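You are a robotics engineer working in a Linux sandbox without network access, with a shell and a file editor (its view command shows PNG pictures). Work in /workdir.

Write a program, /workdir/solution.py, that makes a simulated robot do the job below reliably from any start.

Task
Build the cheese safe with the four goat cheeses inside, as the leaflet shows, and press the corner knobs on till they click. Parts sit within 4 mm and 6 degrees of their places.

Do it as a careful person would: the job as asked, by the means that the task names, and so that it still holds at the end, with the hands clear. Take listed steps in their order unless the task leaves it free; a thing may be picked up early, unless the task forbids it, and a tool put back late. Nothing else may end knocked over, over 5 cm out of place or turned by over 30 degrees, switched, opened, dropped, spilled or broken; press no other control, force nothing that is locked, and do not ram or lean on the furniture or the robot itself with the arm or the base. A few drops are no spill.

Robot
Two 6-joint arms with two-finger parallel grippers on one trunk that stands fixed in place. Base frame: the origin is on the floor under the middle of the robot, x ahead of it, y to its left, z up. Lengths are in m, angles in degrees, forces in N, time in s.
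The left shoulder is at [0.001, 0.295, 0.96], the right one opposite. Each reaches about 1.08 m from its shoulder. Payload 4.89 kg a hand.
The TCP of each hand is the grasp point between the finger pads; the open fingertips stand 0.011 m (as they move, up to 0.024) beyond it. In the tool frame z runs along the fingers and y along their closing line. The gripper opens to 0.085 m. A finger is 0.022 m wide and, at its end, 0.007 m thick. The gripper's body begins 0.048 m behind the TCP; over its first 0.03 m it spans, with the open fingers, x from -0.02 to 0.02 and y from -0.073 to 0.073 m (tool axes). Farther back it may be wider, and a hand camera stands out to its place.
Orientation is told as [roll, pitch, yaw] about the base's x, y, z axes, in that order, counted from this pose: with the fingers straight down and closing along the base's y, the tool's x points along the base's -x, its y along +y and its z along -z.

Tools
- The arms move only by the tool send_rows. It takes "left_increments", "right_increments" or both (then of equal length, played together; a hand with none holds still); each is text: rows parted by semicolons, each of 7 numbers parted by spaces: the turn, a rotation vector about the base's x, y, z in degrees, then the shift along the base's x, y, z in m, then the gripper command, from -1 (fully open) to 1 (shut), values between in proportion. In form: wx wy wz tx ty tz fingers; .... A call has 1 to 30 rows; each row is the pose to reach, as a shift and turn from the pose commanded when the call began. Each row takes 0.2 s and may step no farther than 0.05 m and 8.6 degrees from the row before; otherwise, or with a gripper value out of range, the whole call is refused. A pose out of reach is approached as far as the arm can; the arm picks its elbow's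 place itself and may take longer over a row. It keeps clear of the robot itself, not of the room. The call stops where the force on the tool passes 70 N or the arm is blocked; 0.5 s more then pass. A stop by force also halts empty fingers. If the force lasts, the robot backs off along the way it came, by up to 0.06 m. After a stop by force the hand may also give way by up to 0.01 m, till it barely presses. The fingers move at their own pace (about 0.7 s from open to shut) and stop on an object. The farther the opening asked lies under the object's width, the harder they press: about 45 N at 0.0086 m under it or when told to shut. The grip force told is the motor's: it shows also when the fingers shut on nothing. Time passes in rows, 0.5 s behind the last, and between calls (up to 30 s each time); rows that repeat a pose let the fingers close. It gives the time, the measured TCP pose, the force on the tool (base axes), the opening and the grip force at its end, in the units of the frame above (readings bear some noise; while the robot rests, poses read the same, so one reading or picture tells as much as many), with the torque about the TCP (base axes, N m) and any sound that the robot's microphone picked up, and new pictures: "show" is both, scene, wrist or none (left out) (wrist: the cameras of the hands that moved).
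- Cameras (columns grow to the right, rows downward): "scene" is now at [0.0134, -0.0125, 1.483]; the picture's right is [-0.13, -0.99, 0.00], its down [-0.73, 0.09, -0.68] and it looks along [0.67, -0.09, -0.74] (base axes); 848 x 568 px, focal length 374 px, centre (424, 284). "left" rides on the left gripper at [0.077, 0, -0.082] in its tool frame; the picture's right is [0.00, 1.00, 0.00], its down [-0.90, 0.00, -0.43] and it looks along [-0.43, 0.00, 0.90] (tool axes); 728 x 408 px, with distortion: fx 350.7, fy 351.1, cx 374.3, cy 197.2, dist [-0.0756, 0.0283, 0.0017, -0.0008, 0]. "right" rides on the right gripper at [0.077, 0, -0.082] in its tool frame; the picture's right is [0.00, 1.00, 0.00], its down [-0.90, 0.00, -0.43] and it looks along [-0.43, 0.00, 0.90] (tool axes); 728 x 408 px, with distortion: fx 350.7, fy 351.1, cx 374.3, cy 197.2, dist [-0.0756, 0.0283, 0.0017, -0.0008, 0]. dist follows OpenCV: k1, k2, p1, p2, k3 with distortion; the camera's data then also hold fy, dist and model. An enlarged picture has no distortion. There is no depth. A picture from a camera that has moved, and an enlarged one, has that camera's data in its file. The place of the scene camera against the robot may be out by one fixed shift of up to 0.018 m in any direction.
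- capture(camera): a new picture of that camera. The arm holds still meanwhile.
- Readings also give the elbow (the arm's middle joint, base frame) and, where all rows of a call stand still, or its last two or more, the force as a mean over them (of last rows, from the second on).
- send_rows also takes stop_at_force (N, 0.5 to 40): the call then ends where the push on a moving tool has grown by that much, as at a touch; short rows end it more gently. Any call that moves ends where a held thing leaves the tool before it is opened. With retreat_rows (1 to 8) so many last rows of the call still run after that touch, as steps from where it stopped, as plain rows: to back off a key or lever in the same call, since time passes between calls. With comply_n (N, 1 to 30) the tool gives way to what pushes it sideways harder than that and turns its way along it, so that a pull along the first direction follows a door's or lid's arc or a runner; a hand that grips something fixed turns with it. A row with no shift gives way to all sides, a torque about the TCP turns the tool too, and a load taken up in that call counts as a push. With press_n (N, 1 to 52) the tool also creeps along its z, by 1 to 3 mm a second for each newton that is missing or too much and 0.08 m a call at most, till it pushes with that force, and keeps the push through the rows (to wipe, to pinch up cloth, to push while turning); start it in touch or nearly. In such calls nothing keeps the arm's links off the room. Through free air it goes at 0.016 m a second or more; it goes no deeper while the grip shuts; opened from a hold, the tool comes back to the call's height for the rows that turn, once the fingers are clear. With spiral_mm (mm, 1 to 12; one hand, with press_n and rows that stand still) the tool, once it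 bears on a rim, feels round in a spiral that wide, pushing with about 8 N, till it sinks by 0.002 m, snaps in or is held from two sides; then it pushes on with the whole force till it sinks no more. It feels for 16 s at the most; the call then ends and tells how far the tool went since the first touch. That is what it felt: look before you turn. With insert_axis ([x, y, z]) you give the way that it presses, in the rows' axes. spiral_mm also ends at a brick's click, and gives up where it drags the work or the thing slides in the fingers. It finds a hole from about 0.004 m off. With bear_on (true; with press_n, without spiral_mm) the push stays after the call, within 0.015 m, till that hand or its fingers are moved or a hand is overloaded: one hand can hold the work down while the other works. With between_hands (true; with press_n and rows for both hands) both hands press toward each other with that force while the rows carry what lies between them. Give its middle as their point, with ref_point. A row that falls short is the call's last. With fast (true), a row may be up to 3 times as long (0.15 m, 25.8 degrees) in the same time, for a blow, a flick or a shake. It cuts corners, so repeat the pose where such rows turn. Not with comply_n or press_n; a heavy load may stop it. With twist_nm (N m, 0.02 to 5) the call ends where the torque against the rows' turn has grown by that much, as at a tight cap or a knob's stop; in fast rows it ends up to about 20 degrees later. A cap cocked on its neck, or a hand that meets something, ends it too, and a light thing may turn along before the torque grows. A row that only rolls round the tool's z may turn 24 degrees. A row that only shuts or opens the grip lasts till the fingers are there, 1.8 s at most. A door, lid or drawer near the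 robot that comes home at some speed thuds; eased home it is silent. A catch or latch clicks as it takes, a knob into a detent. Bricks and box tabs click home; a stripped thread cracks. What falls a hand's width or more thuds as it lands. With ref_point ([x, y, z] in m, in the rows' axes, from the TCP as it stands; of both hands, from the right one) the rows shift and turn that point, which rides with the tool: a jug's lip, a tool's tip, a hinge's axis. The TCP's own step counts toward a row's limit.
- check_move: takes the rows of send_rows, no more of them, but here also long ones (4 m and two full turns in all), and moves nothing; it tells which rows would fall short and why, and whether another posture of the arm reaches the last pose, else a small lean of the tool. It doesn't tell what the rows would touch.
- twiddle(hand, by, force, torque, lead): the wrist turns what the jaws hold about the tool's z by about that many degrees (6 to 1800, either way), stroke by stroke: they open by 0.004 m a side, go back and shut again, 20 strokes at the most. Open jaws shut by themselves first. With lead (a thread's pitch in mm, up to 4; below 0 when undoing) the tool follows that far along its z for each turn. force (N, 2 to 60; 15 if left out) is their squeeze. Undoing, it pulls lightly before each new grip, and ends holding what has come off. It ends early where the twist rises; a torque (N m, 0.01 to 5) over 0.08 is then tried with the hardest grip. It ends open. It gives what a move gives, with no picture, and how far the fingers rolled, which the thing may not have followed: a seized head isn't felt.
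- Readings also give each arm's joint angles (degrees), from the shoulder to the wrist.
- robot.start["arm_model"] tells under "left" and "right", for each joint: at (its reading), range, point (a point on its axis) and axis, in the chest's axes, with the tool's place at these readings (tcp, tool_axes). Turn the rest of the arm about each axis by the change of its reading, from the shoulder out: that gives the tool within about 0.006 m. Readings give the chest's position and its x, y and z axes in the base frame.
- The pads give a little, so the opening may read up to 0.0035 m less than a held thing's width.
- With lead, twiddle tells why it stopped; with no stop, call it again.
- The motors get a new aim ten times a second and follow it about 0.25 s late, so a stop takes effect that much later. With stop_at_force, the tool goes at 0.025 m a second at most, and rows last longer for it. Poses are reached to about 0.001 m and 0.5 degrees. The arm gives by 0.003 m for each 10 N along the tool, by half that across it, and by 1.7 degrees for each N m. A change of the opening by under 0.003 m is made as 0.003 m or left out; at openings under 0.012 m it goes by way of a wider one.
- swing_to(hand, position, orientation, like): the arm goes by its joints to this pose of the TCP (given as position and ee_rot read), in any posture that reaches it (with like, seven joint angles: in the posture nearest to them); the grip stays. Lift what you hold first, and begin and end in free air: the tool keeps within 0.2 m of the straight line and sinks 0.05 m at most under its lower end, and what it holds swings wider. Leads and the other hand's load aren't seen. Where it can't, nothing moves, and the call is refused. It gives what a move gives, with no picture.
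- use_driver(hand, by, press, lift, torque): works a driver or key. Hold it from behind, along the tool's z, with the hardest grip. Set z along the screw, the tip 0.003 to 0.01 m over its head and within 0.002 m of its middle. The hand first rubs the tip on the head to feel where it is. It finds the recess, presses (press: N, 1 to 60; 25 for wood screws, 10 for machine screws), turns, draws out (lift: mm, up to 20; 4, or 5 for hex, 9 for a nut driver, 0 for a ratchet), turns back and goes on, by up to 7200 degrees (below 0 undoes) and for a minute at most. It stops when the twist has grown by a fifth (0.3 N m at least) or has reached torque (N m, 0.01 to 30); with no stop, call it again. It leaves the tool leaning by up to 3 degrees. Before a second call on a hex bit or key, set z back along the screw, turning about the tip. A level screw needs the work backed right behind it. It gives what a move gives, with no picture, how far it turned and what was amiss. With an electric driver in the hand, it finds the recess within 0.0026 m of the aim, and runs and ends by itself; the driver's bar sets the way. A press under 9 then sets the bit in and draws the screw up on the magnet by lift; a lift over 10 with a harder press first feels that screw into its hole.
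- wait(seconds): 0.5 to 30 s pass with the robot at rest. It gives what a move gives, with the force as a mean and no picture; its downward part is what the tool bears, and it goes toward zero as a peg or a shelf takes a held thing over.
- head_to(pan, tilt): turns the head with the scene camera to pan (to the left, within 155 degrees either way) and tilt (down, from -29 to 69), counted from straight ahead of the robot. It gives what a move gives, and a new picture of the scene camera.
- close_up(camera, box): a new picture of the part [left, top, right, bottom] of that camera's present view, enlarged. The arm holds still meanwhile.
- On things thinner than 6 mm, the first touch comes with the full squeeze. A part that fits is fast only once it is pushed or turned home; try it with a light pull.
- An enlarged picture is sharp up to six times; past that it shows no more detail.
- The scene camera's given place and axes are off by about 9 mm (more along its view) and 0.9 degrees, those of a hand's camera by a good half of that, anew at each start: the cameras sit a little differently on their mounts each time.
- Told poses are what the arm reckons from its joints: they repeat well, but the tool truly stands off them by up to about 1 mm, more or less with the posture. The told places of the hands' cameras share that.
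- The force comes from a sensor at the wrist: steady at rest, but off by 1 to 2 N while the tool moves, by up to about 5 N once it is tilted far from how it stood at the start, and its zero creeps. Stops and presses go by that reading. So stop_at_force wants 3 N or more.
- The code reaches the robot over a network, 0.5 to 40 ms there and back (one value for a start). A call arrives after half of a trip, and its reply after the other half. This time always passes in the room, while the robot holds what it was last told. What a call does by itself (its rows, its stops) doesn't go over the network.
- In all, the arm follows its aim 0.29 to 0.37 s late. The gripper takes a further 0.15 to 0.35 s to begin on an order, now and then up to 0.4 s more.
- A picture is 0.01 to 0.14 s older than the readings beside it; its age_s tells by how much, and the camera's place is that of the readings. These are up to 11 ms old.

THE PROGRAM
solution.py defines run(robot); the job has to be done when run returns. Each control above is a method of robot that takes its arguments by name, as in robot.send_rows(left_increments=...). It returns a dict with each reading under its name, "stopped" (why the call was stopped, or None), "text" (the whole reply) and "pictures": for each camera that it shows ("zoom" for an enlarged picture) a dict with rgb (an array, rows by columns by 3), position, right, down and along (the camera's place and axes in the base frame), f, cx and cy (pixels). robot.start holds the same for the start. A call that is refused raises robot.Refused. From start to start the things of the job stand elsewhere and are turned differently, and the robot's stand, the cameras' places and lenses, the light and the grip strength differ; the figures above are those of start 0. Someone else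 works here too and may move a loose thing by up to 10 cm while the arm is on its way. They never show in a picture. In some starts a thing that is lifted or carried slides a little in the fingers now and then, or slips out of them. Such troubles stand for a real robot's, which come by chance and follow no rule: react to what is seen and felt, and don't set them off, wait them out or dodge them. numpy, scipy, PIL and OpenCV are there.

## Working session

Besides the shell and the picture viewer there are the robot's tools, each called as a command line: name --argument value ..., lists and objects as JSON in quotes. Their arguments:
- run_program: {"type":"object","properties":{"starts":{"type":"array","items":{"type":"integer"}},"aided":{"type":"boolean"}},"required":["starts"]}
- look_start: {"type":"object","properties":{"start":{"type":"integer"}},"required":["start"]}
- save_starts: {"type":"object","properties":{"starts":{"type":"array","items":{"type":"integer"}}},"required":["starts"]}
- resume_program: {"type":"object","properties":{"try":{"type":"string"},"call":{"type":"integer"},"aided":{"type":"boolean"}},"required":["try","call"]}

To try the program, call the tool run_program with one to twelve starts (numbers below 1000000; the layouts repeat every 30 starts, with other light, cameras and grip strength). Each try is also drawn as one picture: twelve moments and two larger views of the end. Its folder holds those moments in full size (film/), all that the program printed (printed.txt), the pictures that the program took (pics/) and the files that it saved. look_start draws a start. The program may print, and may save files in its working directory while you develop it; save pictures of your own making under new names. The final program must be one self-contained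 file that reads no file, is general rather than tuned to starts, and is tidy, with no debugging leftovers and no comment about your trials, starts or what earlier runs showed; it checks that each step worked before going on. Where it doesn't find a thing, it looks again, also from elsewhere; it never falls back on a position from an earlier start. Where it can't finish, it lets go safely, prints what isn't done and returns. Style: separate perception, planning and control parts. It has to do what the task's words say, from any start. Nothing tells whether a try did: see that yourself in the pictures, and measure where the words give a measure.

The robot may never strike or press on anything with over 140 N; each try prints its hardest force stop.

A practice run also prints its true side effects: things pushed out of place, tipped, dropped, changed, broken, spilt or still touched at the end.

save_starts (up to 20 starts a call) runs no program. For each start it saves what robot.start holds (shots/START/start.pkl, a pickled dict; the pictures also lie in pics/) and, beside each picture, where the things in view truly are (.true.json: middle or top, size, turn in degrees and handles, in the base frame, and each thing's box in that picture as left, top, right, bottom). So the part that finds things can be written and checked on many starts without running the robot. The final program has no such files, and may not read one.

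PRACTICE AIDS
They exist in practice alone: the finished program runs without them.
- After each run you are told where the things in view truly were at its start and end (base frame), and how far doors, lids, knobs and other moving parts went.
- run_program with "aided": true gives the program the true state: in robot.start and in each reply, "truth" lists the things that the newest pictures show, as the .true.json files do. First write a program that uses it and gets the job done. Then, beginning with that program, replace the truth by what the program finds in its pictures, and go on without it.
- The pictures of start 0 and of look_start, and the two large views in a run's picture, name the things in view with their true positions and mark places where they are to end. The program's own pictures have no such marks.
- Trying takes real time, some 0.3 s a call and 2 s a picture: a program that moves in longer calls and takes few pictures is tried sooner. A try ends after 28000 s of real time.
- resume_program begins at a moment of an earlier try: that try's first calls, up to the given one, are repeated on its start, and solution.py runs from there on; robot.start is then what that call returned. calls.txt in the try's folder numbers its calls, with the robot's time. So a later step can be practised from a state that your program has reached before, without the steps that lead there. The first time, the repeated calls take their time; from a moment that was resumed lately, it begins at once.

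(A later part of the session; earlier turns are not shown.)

```bash
cd /workdir; cat src/42_rescue.py
```

```text
def gaps_to(shape, pose, tools, opening):
    """How near the hand comes to a body in each of the tool's poses."""
    body, skin = Obstacles([(shape, pose)]), hand(opening).skin
    return np.concatenate([body.gaps(apply_each(some, skin), 0.02).min(axis=-1)
                           for some in np.array_split(tools, len(tools) // 1000 + 1)])


@functools.lru_cache(maxsize=None)
def catches(kind):
    """The grips for a fallen part, their slants, their approaches, and how unsafe each is."""
    catch, tip, options = kind.catch, fingertip(kind.hold.width), []
    slants = [(about(tip * Z, skew * X) @ shift(offset * Y), abs(skew) + 8000 * abs(offset))
              for skew in catch.skews for offset in catch.offsets]
    for place, lean, depth in itertools.product(catch.places, catch.leans, catch.depths):
        grip = backed_off(place @ leaning(0, lean), tip - depth)
        lever = np.linalg.norm(place[:3, 3] - kind.shape.centre)
        unsafety = 6000 * (catch.depths[0] - depth) + 300 * lever + (0 if kind.stand else 2 * max(abs(lean) - 60, 0))
        options += [(grip, slant, approach(kind, grip, slant), unsafety + risk) for slant, risk in slants]
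    columns = [np.array(column) for column in zip(*options)]
    fitting = gaps_to(kind.body, np.eye(4), columns[2], catch.opening).min(axis=1) > 0
    return [column[fitting] for column in columns]


TAKING_WAY = 0.085  # the straight way on which the other hand comes and goes


def wide_opening(kind):
    return kind.hold.width + 0.035


@functools.lru_cache(maxsize=None)
def side_grips(kind):
    """The grips, level or from a little above, with which the other hand leaves the top of a part free."""
    tools = np.array([backed_off(place @ leaning(0, lean), fingertip(kind.hold.width) - kind.catch.depths[0])
                      for place in kind.catch.places for lean in kind.catch.leans])
    usual, leans = grips(kind)
    room = [gaps_to(hand(kind.hold.opening), grip, tools, kind.hold.width) for grip in usual[:, leans == 0][:, 0]]
    camera_below = tools[:, 2, 0] < 0
    return tools[camera_below & (np.abs(lean_of(tools) - 75) < 16) & (np.median(room, axis=0) > 0.012)]


@functools.lru_cache(maxsize=None)
def attitudes():
    """The tool spun and leant in all ways, up to nearly level."""
    leans = [0 * X, *(lean * axis for lean in (20, 40, 60, 80) for axis in circle(1, 0, sides=12))]
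    return np.array([turn(lean) @ leaning(spin, 0) for lean in leans for spin in range(0, 360, 20)])


NEIGHBOURS = np.array(list(itertools.product((-1, 0, 1), repeat=3)))


def flood(start, tolls):
    """For each cell of a grid, the length of the shortest way from the start, with the tolls on it."""
    lengths = np.full(tolls.shape, 1e9)
    lengths[start] = 0
    strides = np.linalg.norm(NEIGHBOURS, axis=1).reshape(3, 3, 3)
    for _ in range(max(tolls.shape)):
        lengths = np.minimum(lengths, ndimage.grey_erosion(lengths, structure=-strides) + tolls)
    return lengths


def downhill(lengths, cell):
    """The indices of the cells on the way from this one back to the start of the flood."""
    cells = [cell]
    while lengths[tuple(cells[-1])] > 0:
        around = (cells[-1] + NEIGHBOURS).clip(0, np.subtract(lengths.shape, 1))
        around = around[lengths[tuple(around.T)] < lengths[tuple(cells[-1])]]
        cells.append(around[np.argmin(lengths[tuple(around.T)] + np.linalg.norm(around - cells[-1], axis=1))])
    return tuple(np.transpose(cells))


class Rescue(Planner):
    """Plans how a fallen part gets upright again.

    A squat part is put down on the board the right way up. A tall one is given to the other hand, which holds it
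    upright to be taken anew. A panel that lies flat is first dragged out over the edge of the board.
    """

    DRAG_OPENING = 0.06

    def __init__(self, kinematics, helper_kinematics, world):
        super().__init__(kinematics, world)
        self.helper = Planner(helper_kinematics, world)

    def catch(self, part, pose):
        """The best job that takes a part as it lies at the pose and lets it be set upright, or None."""
        kind, world = part.kind, self.world
        tools, slants, ways, unsafety = catches(kind)
        looks, entries, closings = np.moveaxis(pose @ ways, 1, 0)
        costs = unsafety + 0.5 * lean_of(closings) + self.strain([closings, looks, raised(closings, 0.08)], 61)
        costs += self.distrust(closings)
        ground, bodies = Obstacles([world.ground]), Obstacles([world.leaflet, *world.bodies(part), *world.helper])
        skin = hand(kind.catch.opening).skin
        for stage, points in ((closings, skin), (closings, hand(kind.hold.width).skin), (entries, skin)):
            self.add_crowding(costs, stage, points, ground, 0.002, least=0.0003)
        for stage, wanted in ((closings, 0.008), (entries, 0.008), (looks, 0.014)):
            self.add_crowding(costs, stage, skin, bodies, wanted, least=0.001)
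        possible = costs < self.IMPOSSIBLE
        between = bodies.gaps(apply_each(closings[possible], jaws(kind.catch.opening)), 0.001)
        costs[possible] += 400 * (between.min(axis=-1) < 0)
        note("catches", kind.name, int(np.sum(costs < self.IMPOSSIBLE)), costs.min())
        for index in np.argsort(costs)[:min(np.sum(costs < self.IMPOSSIBLE), 30)]:
            job = Job(part, tools[index], slant=slants[index])
            if (self.meeting(job) if kind.stand else self.rest(job)) is not None:
                note("catch", job, costs[index], closings[index])
                return job
        return None

    def removal(self, part):
        """A job that takes a knob like a ball, to put it down in the open as it lies; or None."""
        upright = shift(part.middle) @ inverse(KNOB.catch.places[0])
        job = self.catch(part, upright) if part.kind is KNOB else None
        return job and replace(job, grip=inverse(part.pose) @ upright @ job.grip, seat=inverse(upright) @ part.pose)

    def rest(self, job):
        """The pose in which the part in hand is best put down, or None."""
        if not job.part.views:
            return job.part.pose
        return self.easiest(job, *(self.free_stands(job) if job.kind.stand else self.clear_places(job)))

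    def any_rest(self, job):
        """A pose on a bare spot in which the part hangs under the upright hand, or None."""
        return self.easiest(job, *self.clear_places(replace(job, seat=DOWN @ inverse(job.grip))))

    def easiest(self, job, poses, costs):
        """Of these poses with their costs, that in which the part in hand is best let go; or None."""
        kind, world = job.kind, self.world
        if not len(poses):
            return None
        tools = poses @ job.grip
        costs += self.strain([tools, backed_off(tools, stand_off(kind)), raised(tools, 0.03)], 61)
        costs += 0.2 * lean_of(tools) + 0.05 * np.abs(self.kinematics.solve(tools)[1])
        costs[np.argsort(costs)[400:]] = self.IMPOSSIBLE
        bodies = Obstacles([world.leaflet, *world.bodies(job.part)])
        for stage in (tools, backed_off(tools, stand_off(kind))):
            self.add_crowding(costs, stage, hand(job.opening).skin, bodies, 0.02, least=0.005)
        return poses[costs.argmin()] if costs.min() < self.IMPOSSIBLE else None

    def free_stands(self, job):
        """The poses of the part in hand in the empty stands of its kind, and their costs."""
        kind, world = job.kind, self.world
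        stands = [stand for stand in world.stands if stand.kind is kind and not any(
            world.stands_in(other, stand) for other in world.loose if other is not job.part)]
        poses = [stand.pose @ turn(angle * Z) for stand in stands for angle in range(0, 360, kind.lookalike)]
        return np.array(poses), np.zeros(len(poses))

    def clear_places(self, job):
        """Poses on bare spots of the board from which the part in hand comes to rest if let go, and their costs."""
        kind, board, bodies = job.kind, self.world.board, Obstacles(self.world.bodies(job.part))
        spots = replace(board, pitch=0.03).grid().reshape(-1, 3)
        inside = -box(board.xs, board.ys, (-1, 1)).gap(apply(inverse(board.pose), spots))
        room = np.minimum(bodies.gaps(spots + 0.005 * Z, 0.2), inside) - kind.half_width
        costs = 100 * np.linalg.norm(spots - job.part.middle, axis=1) - 1500 * np.minimum(room, 0.06)
        best = [index for index in np.argsort(costs)[:16] if room[index] > 0.005]
        options, lying = [], frame(job.seat[:3, :3], (0, 0, 0))
        for tilt in (0, 10, -10, 20, -20, 30, -30):
            pose = turn(tilt * (lying @ job.grip)[:3, 1]) @ lying
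            part_low = apply(pose, kind.body.corners)[:, 2].min()
            hand_low = apply(pose @ job.grip, hand(kind.hold.width).corners)[:, 2].min()
            fall = max(part_low - hand_low, 0)
            pose = shift((fall - part_low) * Z - kind.body.middle(pose) * (X + Y)) @ pose
            options += [(shift(spots[index]) @ turn(spin * Z) @ pose, costs[index] + 3 * abs(tilt) + 4000 * fall)
                        for index in best for spin in range(0, 360, 20) if fall < 0.008]
        options = [option for option in options if bodies.gaps(apply(option[0], kind.body.corners), 0.01).min() > 0.004]
        return np.array([pose for pose, _ in options]), np.array([cost for _, cost in options])

    def meeting_place(self):
        """A point high over that end of the board which is on the other arm's side."""
        board = self.world.board
        return apply(board.pose, (board.xs[0] + 0.14, np.mean(board.ys), 0.29))

    def meeting(self, job):
        """The part's pose and the other hand's grip for handing over the part in hand, or None."""
        kind, takes = job.kind, side_grips(job.kind)
        giving = [(kind.hold.width, job.grip, backed_off(takes, length), wide_opening(kind))
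                  for length in (0, 0.03, 0.06)]
        leaving = [(job.opening, backed_off(job.grip, length), takes, kind.hold.width) for length in (0, 0.03)]
        room = np.min([gaps_to(hand(opening), *stage) for opening, *stage in giving + leaving], axis=0)
        takes, room = takes[room > 0.006], room[room > 0.006]
        if not len(takes):
            return None
        poses = attitudes() @ inverse(job.grip)
        poses[:, :3, 3] = self.meeting_place() - poses[:, :3, :3] @ kind.shape.centre
        givers, takers = poses @ job.grip, poses[:, None] @ takes
        costs = self.ease(self, givers)[:, None] + self.ease(self.helper, takers) + 3000 * (0.02 - room)
        costs += self.helper.distrust(takers)
        costs += 0.3 * np.abs(lean_of(takers) - 70) + (0.3 * lean_of(givers) + 0.1 * tilt_of(poses))[:, None]
        obstacles = self.obstacles(job.part)
        for flat in np.argsort(costs, axis=None)[:min(np.sum(costs < self.IMPOSSIBLE), 60)]:
            i, j = np.unravel_index(flat, costs.shape)
            arm = self.obstacles(job.part, self.kinematics.bodies(givers[i], kind.hold.width)[1:])
            coming = np.array([takers[i, j], backed_off(takers[i, j], TAKING_WAY)])
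            if (self.helper.clearance(coming, hand(wide_opening(kind)).skin, arm).min() > 0.015
                    and self.clearance(givers[i:i + 1], job.skin(), obstacles).min() > 0.015):
                note("meeting", costs[i, j], room[j], lean_of(givers[i]), lean_of(takers[i, j]), takes[j][:3, 3])
                return poses[i], takes[j]
        return None

    @staticmethod
    def ease(planner, tools):
        """How bad each pose is for an arm that is to move about there."""
        spins = planner.kinematics.solve(tools)[1]
        return planner.strain([tools, backed_off(tools, TAKING_WAY)], 101) + 0.1 * np.abs(spins)

    def showing(self, job, here, first_arm):
        """The other hand's route to where it holds its part about upright at the meeting place, or None."""
        upright = [shift(self.meeting_place() - job.kind.shape.centre) @ turn(yaw * Z) @ job.grip
                   for yaw in range(0, 360, 15)]
        tools = np.array([tool @ turn(roll * Z) for tool in upright for roll in (0, 14, -14)])
        costs = self.ease(self.helper, tools) + 5 * tilt_of(tools @ inverse(job.grip))
        costs += [angle_between(tool[:3, 2], here[:3, 2]) for tool in tools]
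        costs += [sum(150 * (turn_between(tool, earlier) < 25) for earlier in job.shown) for tool in tools]
        self.helper.add_crowding(costs, tools, job.skin(), self.obstacles(job.part), 0.025, least=0.01)
        best = tools[np.argsort(costs)[:min(np.sum(costs < self.IMPOSSIBLE), 10)]]
        return next(filter(None, (self.helper.carry_route(job, here, tool, first_arm) for tool in best)), None)

    def drag(self, part):
        """The tool's poses that drag a flat panel to where it can be caught, and its pose there; or None."""
        kind, board = part.kind, self.world.board
        if not kind.gauze or abs(part.pose[2, 1]) < 0.99 or not 0 < part.middle[2] - board.pose[2, 3] < 0.012:
            return None
        bodies = Obstacles([self.world.leaflet, *self.world.bodies(part)])
        middle = apply(inverse(board.pose), part.middle)
        xs, ys = (np.arange(round(100 * (low - at)), round(100 * (high - at))) / 100
                  for (low, high), at in zip((board.xs, board.ys), middle))
        angles = np.arange(-90, 91, 7.5)
        moves = np.tile([about(part.middle, angle * Z) for angle in angles], (len(xs), len(ys), 1, 1, 1))
        moves[..., :3, 3] += xs[:, None, None, None] * board.pose[:3, 0] + ys[:, None, None] * board.pose[:3, 1]
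        rim = kind.body.skin[(kind.body.skin[:, 1] > 0.003) & (kind.gauze.gap(kind.body.skin * (X + Z)) > 0.005)]
        gaps = bodies.gaps(apply_each(moves @ part.pose, rim), 0.01).min(axis=-1)
        corners = apply_each(inverse(board.pose) @ moves @ part.pose, kind.body.corners)
        overhangs = box(board.xs, board.ys, (-1, 1)).gap(corners).max(axis=-1)
        start = tuple(np.abs(values).argmin() for values in (xs, ys, angles))
        tolls = 1e5 * (0.01 - gaps) ** 2 + self.IMPOSSIBLE * (gaps < min(gaps[start] - 0.002, 0.001))
        lengths = flood(start, tolls + 1000 * np.maximum(overhangs - 0.03, 0))
        askew = (angles + yaw_of(inverse(board.pose) @ part.pose) + 45) % 90 - 45
        goals = np.argwhere((np.abs(overhangs - 0.027) < 0.005) & (np.abs(askew) <= 3.75) & (lengths < self.IMPOSSIBLE))
        on_top = backed_off(shift(part.middle + 0.002 * Z) @ attitudes()[:18], fingertip(self.DRAG_OPENING))
        for goal in sorted(map(tuple, goals), key=lambda goal: lengths[goal])[:60:2]:
            tools = moves[downhill(lengths, goal)][::-1, None] @ on_top
            room = self.clearance(tools, hand(self.DRAG_OPENING).skin, bodies).min(axis=0)
            if room.max() > 0.005 and self.catch(part, moves[goal] @ part.pose):
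                best = np.argmax(room - 1e-5 * np.abs(self.kinematics.solve(tools[0])[1]))
                return tools[:, best], moves[goal] @ part.pose
        return None
```

```bash
cd /workdir; sed -n 385,460p runs/031_start395/log.txt | cut -c1-330; ls runs/031_start395 | head -50
```

```text
   #149 301.1 send_rows n10  [0.5101, 0.1649, 0.7801] [-57.3, -0.5, 28.8] F [0.5, 1.1, -2.9] M [-0.44, -0.13, -0.12] w 0.0221 0.0  
   #150 capture
 fallen gauze panel rough 0.84 q 0.97 [1390.] moved (-0.6 0.6 -0.5 mm; 0.1 -0.6 179.5) uvh [-0.4056  0.0972  0.0036] tilt 90 yaw 88 err [0.7 0.9 0.8] true tilt 90
   #151 305.6 send_rows n3 {'stop_at_force': 4} [0.5332, 0.1244, 0.7591] [-57.7, -0.2, 28.2] F [0.7, 1.5, -3.6] M [-0.56, -0.15, -0.17] w 0.0221 0.0  
   #152 306.9 send_rows n1  [0.5332, 0.1248, 0.7601] [-58.5, -0.1, 28.3] F [0.7, 1.0, -0.3] M [-0.94, -0.29, -0.13] w 0.0124 40.0  
  meeting 26.4135 0.02 0.0 75.0411 [-0.0758  0.      0.0585]
   #153 312.1 send_rows n21  [0.5967, -0.071, 1.0955] [0.5, -0.1, 60.1] F [0.2, 1.1, -1.3] M [-0.18, 0.01, -0.03] w 0.0071 39.9  
   #154 capture
   #155 close_up
 held gauze panel q 0.80/1968 [0.89 0.77] [ 453. 1515.] vs grip (0.8 -0.0 0.0 mm; -0.2 0.4 -0.2) err(0.6 1.9 -4.8; yaw -179.8 tilt 165)
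   #156 317.2 send_rows L13  [0.6881, 0.0915, 1.0721] [1.9, 75.3, 62.2] F [1.9, -2.0, 2.2] M [0.25, -0.09, -0.42] w 0.0423 0.1  
   #157 321.3 send_rows L2 {'stop_at_force': 4} [0.6483, 0.0207, 1.0513] [1.7, 75.4, 62.1] F [1.8, -2.0, 1.7] M [0.19, -0.03, -0.41] w 0.0423 0.0  
   #158 322.9 send_rows L1  [0.6483, 0.0206, 1.0513] [1.1, 75.5, 61.4] F [2.7, -2.7, 1.6] M [0.1, -0.04, -0.55] w 0.0069 39.9  
   #159 324.8 send_rows n4  [0.5963, -0.0705, 1.1484] [0.2, 0.0, 60.1] F [-0.5, 0.5, -1.1] M [-0.09, -0.05, -0.05] w 0.0221 0.1  
   #160 328.3 send_rows n13  [0.7401, -0.2624, 1.0419] [0.3, -9.8, -14.4] F [0.2, 0.4, -1.3] M [-0.08, 0.01, -0.02] w 0.0849 0.0  
   #161 capture
   #162 335.5 send_rows L30  [0.5531, 0.0748, 1.0455] [-67.0, -53.9, 14.6] F [1.9, -0.3, 1.3] M [0.11, 0.09, -0.24] w 0.0069 39.3  
   #163 337.6 send_rows L7  [0.5592, 0.0109, 1.032] [-44.8, -89.8, -0.3] F [1.6, 0.5, 1.2] M [0.03, 0.12, -0.28] w 0.0069 39.4  
   #164 339.9 send_rows n8  [0.5713, -0.0145, 1.2392] [-0.2, -10.0, -34.2] F [-0.3, 0.2, -1.3] M [-0.06, -0.08, -0.03] w 0.0849 0.1  
   #165 capture
   #166 343.3 send_rows n13  [0.5923, -0.0883, 1.2397] [-0.1, -10.0, 66.2] F [-0.3, 0.2, -0.9] M [-0.02, -0.06, -0.03] w 0.0849 0.0  
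   #167 capture
 fallen gauze panel rough 0.75 q 0.75 [765. 981.] moved (-59.3 -0.3 52.0 mm; 3.1 89.1 2.9) uvh [-0.2987  0.0191  0.284 ] tilt 89 yaw 78 err [ -1.2   0.4 -12.8] true tilt 0
  job gauze panel 1 180 0 25 309.5108
  option 63.7721 12
  job gauze panel 1 180 180 -25 309.9516
  option 63.7721 12
   #168 349.7 send_rows n18  [0.689, -0.1227, 1.0552] [8.2, 64.0, -37.9] F [-1.5, -0.4, -0.2] M [0.0, -0.04, -0.21] w 0.0255 0.1  
   #169 capture
 fallen gauze panel rough 0.67 q 0.44 [723.] moved (-16.7 -1.0 -0.3 mm; -0.2 0.7 1.6) uvh [-0.2993  0.0173  0.2999] tilt 90 yaw 89 err [-2.9 -0.5  3.1] true tilt 0
   #170 354.1 send_rows n10  [0.7397, -0.2628, 1.0425] [0.4, -9.7, -14.2] F [-1.3, 0.3, -0.7] M [-0.06, -0.19, -0.03] w 0.0851 0.1  
   #171 capture
 MISHAP the gauze panel can't be held upright
   #172 355.7 send_rows n4  [0.774, -0.2758, 1.0419] [0.1, 0.0, 16.0] F [-0.4, 0.4, -0.2] M [-0.08, -0.05, -0.03] w 0.0851 0.0  
   #173 capture
== call 173 t 356 cpu 73 built 9
   #174 357.3 send_rows n4  [0.7388, -0.2623, 1.0421] [0.2, -10.1, -14.4] F [-0.3, 0.3, -0.9] M [-0.04, -0.08, -0.01] w 0.0851 0.1  
   #175 capture
 MISHAP the gauze panel can't be held upright
   #176 358.9 send_rows n4  [0.7746, -0.2762, 1.0421] [0.1, 0.0, 16.0] F [-0.3, 0.8, -0.9] M [-0.11, -0.04, -0.03] w 0.0851 0.1  
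   #177 capture
== call 177 t 359 cpu 73 built 9
   #178 360.5 send_rows n4  [0.7396, -0.2615, 1.0426] [-0.2, -10.0, -14.3] F [0.1, 0.1, -0.9] M [-0.04, -0.03, -0.03] w 0.0851 0.1  
   #179 capture
 MISHAP the gauze panel can't be held upright
   #180 362.1 send_rows n4  [0.7741, -0.276, 1.0423] [0.1, 0.1, 15.5] F [-0.8, 0.3, -1.1] M [-0.04, -0.11, -0.02] w 0.0851 0.0  
   #181 capture
== call 181 t 362 cpu 73 built 9
   #182 363.8 send_rows n4  [0.7396, -0.2615, 1.042] [0.1, -10.0, -14.2] F [-0.3, 0.6, -0.8] M [-0.08, -0.05, -0.03] w 0.0851 0.0  
   #183 capture
 MISHAP the gauze panel can't be held upright
   #184 365.4 send_rows n4  [0.7743, -0.2762, 1.0418] [-0.1, 0.0, 15.8] F [-0.7, 0.1, -0.8] M [-0.03, -0.09, -0.02] w 0.0851 0.0  
   #185 capture
== call 185 t 365 cpu 74 built 9
   #186 367.0 send_rows n4  [0.7401, -0.262, 1.0423] [0.0, -10.2, -14.3] F [0.0, 0.4, -0.4] M [-0.05, 0.0, -0.03] w 0.0851 0.0  
   #187 capture
 MISHAP the gauze panel can't be held upright
   #188 368.6 send_rows n4  [0.7745, -0.2759, 1.0421] [-0.1, 0.0, 15.7] F [-0.3, 0.4, -0.6] M [-0.1, -0.04, -0.02] w 0.0851 0.1  
   #189 capture
== call 189 t 369 cpu 74 built 9
   #190 370.2 send_rows n4  [0.7394, -0.2621, 1.0419] [-0.1, -9.8, -14.1] F [-0.2, 0.5, -1.1] M [-0.08, -0.05, -0.04] w 0.0851 0.2  
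   #191 capture
 MISHAP the gauze panel can't be held upright
   #192 371.8 send_rows n4  [0.7742, -0.2757, 1.0422] [0.1, -0.2, 16.0] F [-0.1, 0.3, -1.3] M [-0.06, -0.02, -0.03] w 0.0851 0.1  
   #193 capture
== call 193 t 372 cpu 74 built 9
   #194 373.4 send_rows n4  [0.7399, -0.2616, 1.0424] [-0.1, -10.1, -14.2] F [0.0, 0.1, -0.9] M [-0.01, -0.05, 0.0] w 0.0851 0.0  
   #195 capture
FAILED gauze panel the gauze panel can't be held upright
   #196 374.4 send_rows n1  [0.7399, -0.2616, 1.0423] [-0.2, -10.0, -14.1] F [-0.1, -0.1, -1.0] M [0.02, -0.06, 0.0] w 0.0851 0.0  
   #197 capture
   #198 380.7 send_rows L3 {'stop_at_force': 3} [0.5592, 0.0109, 0.8924] [-51.0, -89.8, 5.9] F [1.3, -0.1, 1.5] M [0.07, 0.11, -0.14] w 0.0069 39.3  
   #199 382.8 send_rows L5  [0.5303, 0.0403, 0.8924] [-50.5, -89.8, 5.4] F [2.1, 0.0, 1.3] M [0.02, 0.09, -0.28] w 0.0421 0.1  ['left hand out of reach, approached as far as the arm can: row 4 (row 4: joint 4 at its end (1 is at the shoulder); short by 0.022 m and 0.0 degrees)']
   #200 383.6 send_rows L1  [0.5287, 0.0429, 0.8937] [0.1, -89.2, -45.1] F [1.8, -0.3, 1.7] M [0.07, 0.13, -0.19] w 0.0421 0.0  ['left hand out of reach, approached as far as the arm can: row 1 (row 1: joint 4 at its end (1 is at the shoulder); short by 0.041 m and 0.0 degrees)']
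== call 200 t 384 cpu 75 built 9
   #201 388.1 send_rows L14  [0.3496, 0.5503, 1.1994] [0.0, -0.3, -0.1] F [0.3, -1.3, -0.3] M [0.19, 0.03, 0.0] w 0.0421 0.1  
calls.txt
film
film.png
log.txt
pics
printed.txt
rec.pkl
solution.py
```

```bash
cd /workdir; cat src/60_build.py
```

```text
class Scout:
    """Takes the right hand's camera over the board, and keeps the world up to date by what it shows."""

    HEIGHT = 0.3
    # Places along the board, with the camera's heading and lean, from which it is overlooked.
    STATIONS = ((0.03, 30, 10), (0.4, 45, 20), (0.28, 60, 10), (0.12, 135, 0), (-0.15, 165, 0), (-0.31, 105, 0),
                (-0.3, 45, 10))
    MORE_STATIONS = ((-0.1, 20, 10), (0.2, 10, 10), (0, 90, 0), (-0.4, 90, 0))
    SEARCH_ORDER = (ROOF, RACK, CHEESE, FRONT, PANEL, POST, KNOB)
    CLOSE_UP = np.array([150, 100])  # half the size of an enlarged part of the head's picture, in pixels

    def __init__(self, robot):
        self.robot = robot
        self.arm = Arm(robot, "right")
        self.head = self.world = self.planner = None

    def find_work(self):
        """The board, roughly, from the head's camera."""
        for direction in (None, (0, 45), (-30, 45), (30, 45)):
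            reply = (self.robot.capture(camera="scene") if direction is None
                     else self.robot.head_to(pan=direction[0], tilt=direction[1]))
            self.head = View(reply["pictures"]["scene"])
            floor = find_floor(self.head)
            if floor is not None:
                return find_board([self.head], floor)
        raise Mishap("the safe's floor wasn't found")

    def travel(self, goal, opening, obstacles=None):
        skin = hand(max(opening, self.arm.opening)).skin
        route = self.planner.route(self.arm.aim, goal, skin, obstacles or self.planner.obstacles())
        if route is None:
            raise Mishap("there is no free way for the hand")
        self.arm.opening = opening
        self.arm.move(*route.rows)

    def look_at(self, target, heading, lean, height=HEIGHT):
        """A view of the target, from above whatever is missing and may stand there."""
        planner, obstacles = self.planner, self.planner.obstacles(extra=self.world.unknown())
        for height in (height, self.HEIGHT):
            goal = planner.viewpoint(target, yaw_of(self.world.board.pose) + heading, lean, obstacles, height)
            if goal is not None:
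                above = planner.clearance(self.arm.aim[None], hand(FULL_OPENING).skin, obstacles)[0] > 0
                self.travel(goal, FULL_OPENING, obstacles if above else None)
                return self.arm.look()
        raise Mishap("the board can't be overlooked")

    def overlook(self, along, heading, lean):
        return self.look_at(apply(self.world.board.pose, along * X), heading, lean)

    def look_from_head(self, target):
        """An enlarged view of the target from the head's camera."""
        middle = self.head.project(target).clip(self.CLOSE_UP, self.head.size - self.CLOSE_UP).astype(int)
        reply = self.robot.close_up(camera="scene", box=np.r_[middle - self.CLOSE_UP, middle + self.CLOSE_UP].tolist())
        arm = self.planner.kinematics.bodies(self.arm.pose, round(self.arm.width, 3))
        view = View(reply["pictures"]["zoom"], self.head.mount, arm)
        self.world.align([view])
        return view

    def calibrate_head(self, seemed):
        """Sets the true mount of the head's camera, in whose picture the safe's floor seemed to be at a pose."""
        head = self.head
        head.mount = inverse(head.told) @ shift((self.world.floor - seemed)[:3, 3]) @ head.told
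        self.world.align([head], (0.03, 0.03, 0.03, 2, 2, 2), (0.012, 0.006, 0.003, 0.002))

    def calibrate(self, views):
        """Measures the safe's floor, and by it the true place of the hand's camera."""
        for view in views:
            floor = find_floor(view)
            if floor is not None:
                fit = calibrate(FLOOR.shape, floor, views)
                self.arm.mount = views[0].mount
                note("mount", self.arm.mount, fit)
                if fit.convincing:
                    return levelled(fit.pose)
        raise Mishap("the safe's floor couldn't be measured from near by")

    def survey(self):
        """Finds the board, the safe's floor and all the parts, and learns their colours."""
        rough = self.find_work()
        self.world = world = World(rough)
        self.planner = Rescue(Kinematics(self.robot.start, "right"), Kinematics(self.robot.start, "left"), world)
        views = [self.overlook(*station) for station in self.STATIONS]
        world.set_board(find_board(views, self.calibrate(views)))
        for station in (*self.MORE_STATIONS, None):
            for kind in self.SEARCH_ORDER:
                if kind in (ROOF, POST):
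                    world.align(views)
                world.search(kind, views)
            if world.read_label(views) and not world.unknown() or station is None:
                break
            views.append(self.overlook(*station))
        world.palette = Palette(views, world.scenery())
        self.calibrate_head(rough.pose)
        note("surveyed", world)

    def look_for(self, kind):
        """Looks for the missing parts of a kind: first where one was last seen, then all over the board."""
        world, origin = self.world, self.world.last_seen
        along = apply(inverse(world.board.pose), origin[:3, 3])[0]
        stations = sorted(self.STATIONS + self.MORE_STATIONS, key=lambda station: abs(station[0] - along))
        stations = [(along, heading, 10) for heading in (160, 90, 20)] + stations
        views = []
        for first in range(0, len(stations), 3):
            views += [self.overlook(*station) for station in stations[first:first + 3]]
            world.align(views[first:])
            world.notice_knocks(kind, views[first:])
            for part in world.suspects(kind, views):
                world.loose.append(part)
                if not self.inspect(part, origin):
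                    world.loose.remove(part)
                elif not world.missing(kind):
                    return

    def inspect(self, part, origin):
        """Measures a part that may lie any way up from two sides; tells whether it is there."""
        height, views = 0.1 + 1.2 * part.kind.shape.radius, []
        for headings in ((10, 110), (60, 160)):
            views += [self.look_at(part.middle, heading, 15, height) for heading in headings]
            witnesses = self.world.measure_fallen(part, views, origin)
            if witnesses != 1:
                break
        return witnesses > 1

    def review(self, kind):
        """Looks from above at where the safe stands, and at which parts of this kind are in it."""
        for heading in (60, 120, 15):
            along = apply(inverse(self.world.board.pose), self.world.floor[:3, 3])[0]
            views = [self.overlook(along, heading, 0)]
            fit = self.world.measure_safe(views)
            if fit.convincing:
                self.world.take_stock(kind, fit.pose, views)
                return
        raise Mishap("the safe isn't to be found")


class Builder(Scout):
    """Carries out the leaflet's steps, and checks each."""

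    PARKED = shift((0.35, 0.55, 1.2)) @ DOWN
    # For each new look at a part that hasn't gone in: where around its place it is tried.
    PROBES = (((0, 0),), ((0, 0), (1.5, 0), (-1.5, 0), (0, 1.5), (0, -1.5)),
              ((0, 0), (1.7, 1.7), (-1.7, -1.7), (1.7, -1.7), (-1.7, 1.7), (3, 0), (-3, 0), (0, 3), (0, -3)),
              ((0, 0),))
    PATIENCE = 3  # how often the same mishap may recur with one kind of part

    def __init__(self, robot):
        super().__init__(robot)
        self.helper = Arm(robot, "left")
        self.job = None     # the job whose part is in the right hand
        self.offer = None   # the job whose part is in the left hand
        self.dropped = False  # whether a part has fallen since the cheeses were last seen in their places

    def build(self):
        self.helper.move(self.PARKED)
        self.survey()
        for kind in LEAFLET_STEPS:
            self.fill(kind)
        self.review(KNOB)
        self.fill(KNOB)
        self.secure_knobs()

    def unfinished(self):
        """The parts that aren't in their places, in words."""
        counts = [(kind, len(self.world.free_slots(kind) if self.world else kind.slots)) for kind in LEAFLET_STEPS]
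        return ", ".join(f"{count} x {kind.name}" for kind, count in counts if count)

    def fill(self, kind):
        """Puts in all the parts of one kind."""
        mishaps = collections.Counter()
        while self.world.free_slots(kind):
            note("checkpoint", self)
            try:
                self.place(self.pick(kind))
            except Mishap as mishap:
                mishaps[str(mishap)] += 1
                if mishaps[str(mishap)] > self.PATIENCE:
                    raise
                print(f"Trying again: {mishap}.")
                note("mishap", str(mishap))
                with contextlib.suppress(Mishap):
                    self.let_go()
                    self.review(kind)
            else:
                if self.dropped and kind in (POST, PANEL, FRONT):
                    self.tidy_cheeses()

    def tidy_cheeses(self):
        """Puts back those cheeses that a falling part has knocked off their places."""
        self.dropped = False
        try:
            self.review(CHEESE)
            self.fill(CHEESE)
        except Mishap as mishap:
            print(f"Going on although {mishap}.")
            self.let_go()

    def give_up(self):
        """Frees both hands, and takes them away from the work."""
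        with contextlib.suppress(Mishap):
            self.let_go()
        with contextlib.suppress(Mishap):
            self.overlook(*self.STATIONS[0])
        if self.offer:
            self.helper.play(self.planner.helper.lowest(self.offer, self.helper.aim), stop_at_force=3)
            with contextlib.suppress(Mishap):
                self.open_helper(self.offer)
                self.park_helper()

    # ---- Taking a part ----

    def pick(self, kind):
        """Takes a loose part of this kind so that it can be put in, and returns that job."""
        for _ in range(12):
            job = self.next_job(kind)
            if job and self.sight(job) and self.grasp(job):
                if self.offer:
                    self.open_helper(self.offer)
                    self.park_helper()
                if job.slot is not None:
                    return job
                if kind.stand:
                    self.hand_over(job)
                else:
                    self.set_down(job, self.planner.rest(job))
        raise Mishap(f"no {kind.name} could be taken")

    def next_job(self, kind):
        """What to take next: the part in the other hand, else a fallen one, else one that stands; or None as yet."""
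        world, planner = self.world, self.planner
        if self.offer:
            part = self.present(self.offer)
            return planner.choose([part], self.arm.aim) or planner.catch(part, part.pose)
        self.park_helper()
        if world.missing(kind):
            self.look_for(kind)
        fallen = [part for part in world.loose_parts(kind) if part.views]
        for part in fallen:
            job = planner.choose([part], self.arm.aim) or planner.catch(part, part.pose) or planner.removal(part)
            if job or self.drag(part):
                return job
        job = planner.choose([part for part in world.loose_parts(kind) if not part.views], self.arm.aim)
        if job is None:
            reason = "can't be reached" if world.loose_parts(kind) else "isn't to be found"
            for part in fallen:
                world.lose(part)
            raise Mishap(f"a {kind.name} {reason}")
        return job

    def sight(self, job):
        """Goes before the part and measures it from there; tells whether all is as the job was planned for."""
        look, _, expected = job.approach()
        self.travel(look, job.opening)
        view = self.arm.look()
        found = self.world.measure_loose(job.part, view)
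        closing = job.approach()[2]
        as_planned = distance(expected, closing) < 0.006 and turn_between(expected, closing) < 8
        return not self.world.notice_moves([view], job.part) and found and as_planned

    def grasp(self, job):
        """Goes down round the part and closes the fingers; tells whether they hold it."""
        arm, (look, entry, closing) = self.arm, job.approach()
        arm.play(backed_off(look, -0.02), entry, closing, stop_at_force=4)
        if distance(arm.pose, closing) > 0.025:  # too far out for the fingers to have met the part
            arm.play(entry, closing, stop_at_force=4)
        if distance(arm.pose, closing) < 0.003 and arm.grip(job):
            rotation, vector = difference(np.eye(4), inverse(closing) @ arm.pose)
            job.grip = job.grip @ displaced(np.eye(4), rotation * Y, vector * (X + Z))
            self.job = job
            return True
        note("missed", job, closing)
        self.planner.misses.append(closing)
        arm.opening = job.opening
        arm.move(arm.aim, shift((entry - closing)[:3, 3]) @ arm.aim, look)
        if job.part.views:
            self.world.lose(job.part)
        else:
            self.world.measure_loose(job.part, arm.look())
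        return False

    def release(self, job, goal=None):
        """Opens the fingers and draws the hand back along them."""
        self.job = None
        self.arm.open_and_leave(job.opening, backed_off(self.arm.aim, stand_off(job.kind)) if goal is None else goal)

    def let_go(self):
        """Frees the right hand; a part that it still holds is set down, upright if that can be done."""
        arm, job, planner = self.arm, self.job, self.planner
        with contextlib.suppress(Mishap):
            self.park_helper()
        for place_for in (planner.rest, planner.any_rest):
            if self.job and arm.holds(job):
                with contextlib.suppress(Mishap):
                    self.set_down(job, place_for(job))
        if self.job:
            self.job, self.dropped = None, True
            self.world.lose(job.part, under=arm.pose @ inverse(job.grip))
            if arm.holds(job):
                arm.play(planner.lowest(job, arm.aim), stop_at_force=3)
                self.release(job)

    # ---- Setting a fallen part upright ----

    def set_down(self, job, pose):
        """Puts the part in hand down at a pose, from where it can be taken anew."""
        arm, world, part = self.arm, self.world, job.part
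        if pose is None:
            raise Mishap(f"there is no place for the {job.kind.name}")
        lift = self.planner.lift(part, pose)
        self.carry(job, raised(pose @ job.grip, lift))
        propped = any(world.stands_in(Part(job.kind, pose), stand) for stand in world.stands)
        if propped:
            self.check_grip(job, arm.look())
            self.lower(job, pose @ job.grip, lift - HOVER, self.PROBES[1])
        else:
            arm.push_down(pose @ job.grip, 3)
        if tilt_of(pose) > 45 or job.kind.stand and not propped:
            world.lose(part, under=pose)
        elif pose is not part.pose:
            part.pose, part.views = at_height(levelled(pose), world.board.pose), ()
        self.release(job)

    def drag(self, part):
        """Drags a flat panel out over the edge of the board, if there is a way; tells whether it tried."""
        arm, plan = self.arm, self.planner.drag(part)
        if plan is None:
            return False
        tools, goal = plan
        self.travel(raised(tools[0], 0.04), self.planner.DRAG_OPENING)
        arm.move(raised(tools[0], HOVER))
        arm.push_down(tools[0], 4)
        arm.play(*(at_height(tool, arm.aim) for tool in tools[1:]), press_n=5)
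        arm.move(raised(arm.aim, 0.04))
        part.pose, part.views = goal, ()
        if not self.inspect(part, goal):
            self.world.lose(part)
        return True

    def hand_over(self, job):
        """Gives the part in the right hand to the left one."""
        for _ in range(4):
            meeting, planned_grip = self.planner.meeting(job), job.grip
            if meeting is None:
                break
            pose, grip = meeting
            self.carry(job, pose @ job.grip)
            self.check_grip(job, self.arm.look())
            if distance(job.grip, planned_grip) < 0.004:
                if self.take_over(Job(job.part, grip), self.arm.pose @ inverse(job.grip)):
                    self.release(job)
                    return
                self.planner.helper.misses.append(pose @ grip)
        raise Mishap(f"the {job.kind.name} can't be handed over")

    def take_over(self, offer, pose):
        """Has the left hand grip a part that is held at a pose; tells whether it does, or is parked again."""
        helper, tool = self.helper, pose @ offer.grip
        with contextlib.suppress(Mishap):
            self.move_helper(backed_off(tool, TAKING_WAY), wide_opening(offer.kind))
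            if helper.play(tool, stop_at_force=4) and distance(helper.pose, tool) < 0.003 and helper.grip(offer):
                self.offer, offer.part.pose = offer, pose
                self.mind_helper()
                return True
            self.open_helper(offer)
        note("not taken", helper.readings["text"])
        self.park_helper()
        return False

    def present(self, offer):
        """Has the left hand hold its part upright for the right one, each time in another way. Returns the part."""
        helper, world, part = self.helper, self.world, offer.part
        world.lose(part)
        world.loose.append(part)
        self.overlook(*self.STATIONS[0])
        route = self.planner.showing(offer, helper.aim, self.arm_bodies())
        if route is None:
            raise Mishap(f"the {part.kind.name} can't be held upright")
        helper.play(*route.rows)
        offer.shown.append(route.rows[-1])
        self.mind_helper()
        part.pose, part.views = helper.pose @ inverse(offer.grip), ()
        if not helper.holds(offer):
            self.offer, self.dropped = None, True
            world.lose(part, under=part.pose)
            raise Mishap(f"the {part.kind.name} has slipped out of the fingers")
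        if self.inspect(part, part.pose):
            offer.grip = inverse(part.pose) @ helper.pose
        part.pose = helper.pose @ inverse(offer.grip)
        return part

    def arm_bodies(self):
        """The right arm with what it holds, for the left one to keep clear of."""
        held = [(self.job.kind.body, self.arm.pose @ inverse(self.job.grip))] if self.job else []
        return self.planner.kinematics.bodies(self.arm.pose, round(self.arm.width, 3)) + held

    def mind_helper(self):
        """Tells the world where the left arm is, for the right one to keep clear of."""
        helper = self.helper
        bodies = self.planner.helper.kinematics.bodies(helper.pose, round(helper.width, 3))
        self.world.helper = bodies if distance(helper.pose, self.PARKED) > 0.01 else []

    def move_helper(self, goal, opening):
        self.world.helper = []
        obstacles = self.planner.obstacles(extra=self.arm_bodies())
        route = self.planner.helper.route(self.helper.aim, goal, hand(opening).skin, obstacles)
        try:
            if route is None:
                raise Mishap("there is no free way for the other hand")
            self.helper.opening = opening
            self.helper.move(*route.rows)
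        finally:
            self.mind_helper()

    def open_helper(self, offer):
        """Opens the left hand and draws it back along its fingers."""
        self.offer = None
        self.helper.open_and_leave(wide_opening(offer.kind), backed_off(self.helper.aim, TAKING_WAY))

    def park_helper(self):
        """Takes the left hand out of the way, unless it holds a part."""
        if not self.offer and distance(self.helper.pose, self.PARKED) > 0.01:
            self.move_helper(self.PARKED, self.helper.opening)

    # ---- Putting a part in ----

    def place(self, job):
        """Carries the part in hand to its slot, puts it in, and checks that it sits there."""
        arm, world, kind = self.arm, self.world, job.kind
        self.carry(job, job.hover(world.floor))
        arm.sounds["snap"], finish = 0, self.click_on if kind is KNOB else self.press_home
        for probes in self.PROBES:
            seated = self.line_up(job)
            if self.lower(job, seated, kind.travel, probes if kind.travel else probes[:1]) and finish(job, seated):
                break
            arm.move(*steps(arm.aim, raised(seated, entry_height(kind)), 0.01), job.hover(world.floor))
        else:
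            raise Mishap(f"the {kind.name} doesn't go in")
        world.lose(job.part)
        world.built.append((kind, job.slot))
        self.release(job)
        views = [arm.look()]
        fit = world.measure_safe(views)
        world.take_stock(kind, fit.pose if fit.convincing else world.floor, views)
        if (kind, job.slot) not in world.built:
            raise Mishap(f"the {kind.name} didn't stay in its place")

    def carry(self, job, goal):
        """Lifts the part clear of what it stands in, and takes it to the goal."""
        arm = self.arm
        for _ in range(3):
            lifted = raised(arm.aim, self.planner.lift(job.part, arm.aim @ inverse(job.grip)))
            route = self.planner.carry_route(job, lifted, goal)
            if route is None:
                raise Mishap(f"there is no free way for the {job.kind.name}")
            if arm.play(*steps(arm.aim, lifted, 0.008), lifted, *route.rows, goal):
                return
            self.check_grip(job, arm.look())
        raise Mishap(f"the arm was {arm.readings['stopped']}")

    def check_grip(self, job, view):
        """Makes sure that the part is still in the hand, and measures how it sits there.

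        The hand's camera sees a post or a panel steeply from above, so the head's one looks at these too.
        """
        if not self.arm.holds(job):
            raise Mishap(f"the {job.kind.name} has slipped out of the fingers")
        tool, views = self.arm.pose, [view]
        if job.kind.stand:
            views.append(self.look_from_head((tool @ inverse(job.grip))[:3, 3]))
        while views:
            fit = measure_held(job.kind, job.grip, tool, views, self.world.bodies(job.part))
            note("held", job, fit, tool, self.world)
            if fit.convincing and fit.witnesses(0) == len(fit.shown):
                job.grip = inverse(fit.pose) @ tool
                return
            views.pop()

    def line_up(self, job):
        """Holds the part over its place by what the camera shows of both. Returns the tool's pose at the seat."""
        arm, world = self.arm, self.world
        for _ in range(4):
            view = arm.look()
            safe = world.measure_safe([view], job.part, [(job.kind.body, arm.pose @ inverse(job.grip))])
            self.check_grip(job, view)
            note("safe", safe, job, arm.pose)
            if safe.quality < 0.5:
                raise Mishap("the safe isn't where it was")
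            hover = job.hover(safe.pose)
            rotation, vector = difference(arm.pose, hover)
            if np.linalg.norm(vector) < 0.005 and np.linalg.norm(rotation) < 2:
                break
            self.carry(job, hover)
        return safe.pose @ job.seat @ job.grip

    def lower(self, job, seated, travel, probes):
        """Lowers the part at each probe (mm aside) in turn; tells whether it got past the rim of its place."""
        arm, kind = self.arm, job.kind
        if np.linalg.norm((arm.aim - seated)[:2, 3]) > 0.01:
            arm.move(at_height(seated, arm.aim))
        for probe in probes:
            gap = arm.push_down(shift(self.world.floor[:3, :2] @ probe / 1000) @ seated, kind.force)
            note("gap", kind.name, probe, gap)
            if not arm.holds(job):
                raise Mishap(f"the {kind.name} has slipped out of the fingers")
            if gap < max(travel - 0.004, 0.0025):
                return True
            arm.move(raised(arm.aim, 0.006))
        return False

    def press_home(self, job, seated):
        """Presses the part on where it stands a little proud, and tells whether it is at its seat."""
        arm, kind = self.arm, job.kind
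        gap = arm.pose[2, 3] - seated[2, 3]
        if kind.travel and 0.0015 < gap < 0.016:
            gap = arm.push_down(at_height(arm.aim, seated), kind.press)
            note("pressed", kind.name, gap)
        return gap < 0.003

    def click_on(self, job, seated):
        """Makes a knob click. Where the fingers slid on it first, their shut tips press it on."""
        arm = self.arm
        if arm.sounds["snap"]:
            return True
        if arm.pose[2, 3] - seated[2, 3] > 0.0035:
            return False
        top = apply(self.world.floor @ job.seat, KNOB.height * Z)
        on_top = backed_off(frame(arm.aim[:3, :3], top), fingertip(0.0))
        self.world.lose(job.part, under=on_top)
        self.release(job, raised(on_top, HOVER))
        arm.set_opening(0.0)
        self.press_knob(on_top)
        return True

    def press_knob(self, on_top):
        gap = self.arm.push_down(on_top, KNOB.press)
        note("pressed from above", gap, self.arm.sounds)
        if not self.arm.sounds["snap"] and gap > 0.002:
            self.arm.move(backed_off(self.arm.aim, 0.03))
            raise Mishap("a knob doesn't click")

    def secure_knobs(self):
        """Presses those knobs again that may not be home: all of them if one was heard to come loose."""
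        for slot in range(len(KNOB.slots)) if self.arm.sounds["pop"] else self.world.proud:
            on_top = self.planner.knob_press(slot)
            if on_top is None:
                raise Mishap("a knob can't be pressed")
            self.travel(raised(on_top, 2 * HOVER), 0.0)
            self.arm.sounds["snap"] = 0
            self.press_knob(on_top)
            self.arm.move(raised(on_top, 4 * HOVER))


def run(robot):
    builder = Builder(robot)
    try:
        builder.build()
    except Mishap as mishap:
        print(f"Stopped because {mishap}.")
        if builder.world:
            builder.give_up()
    else:
        if not builder.unfinished():
            print("The cheese safe is built.")
    if builder.unfinished():
        print(f"Not in place: {builder.unfinished()}.")
```

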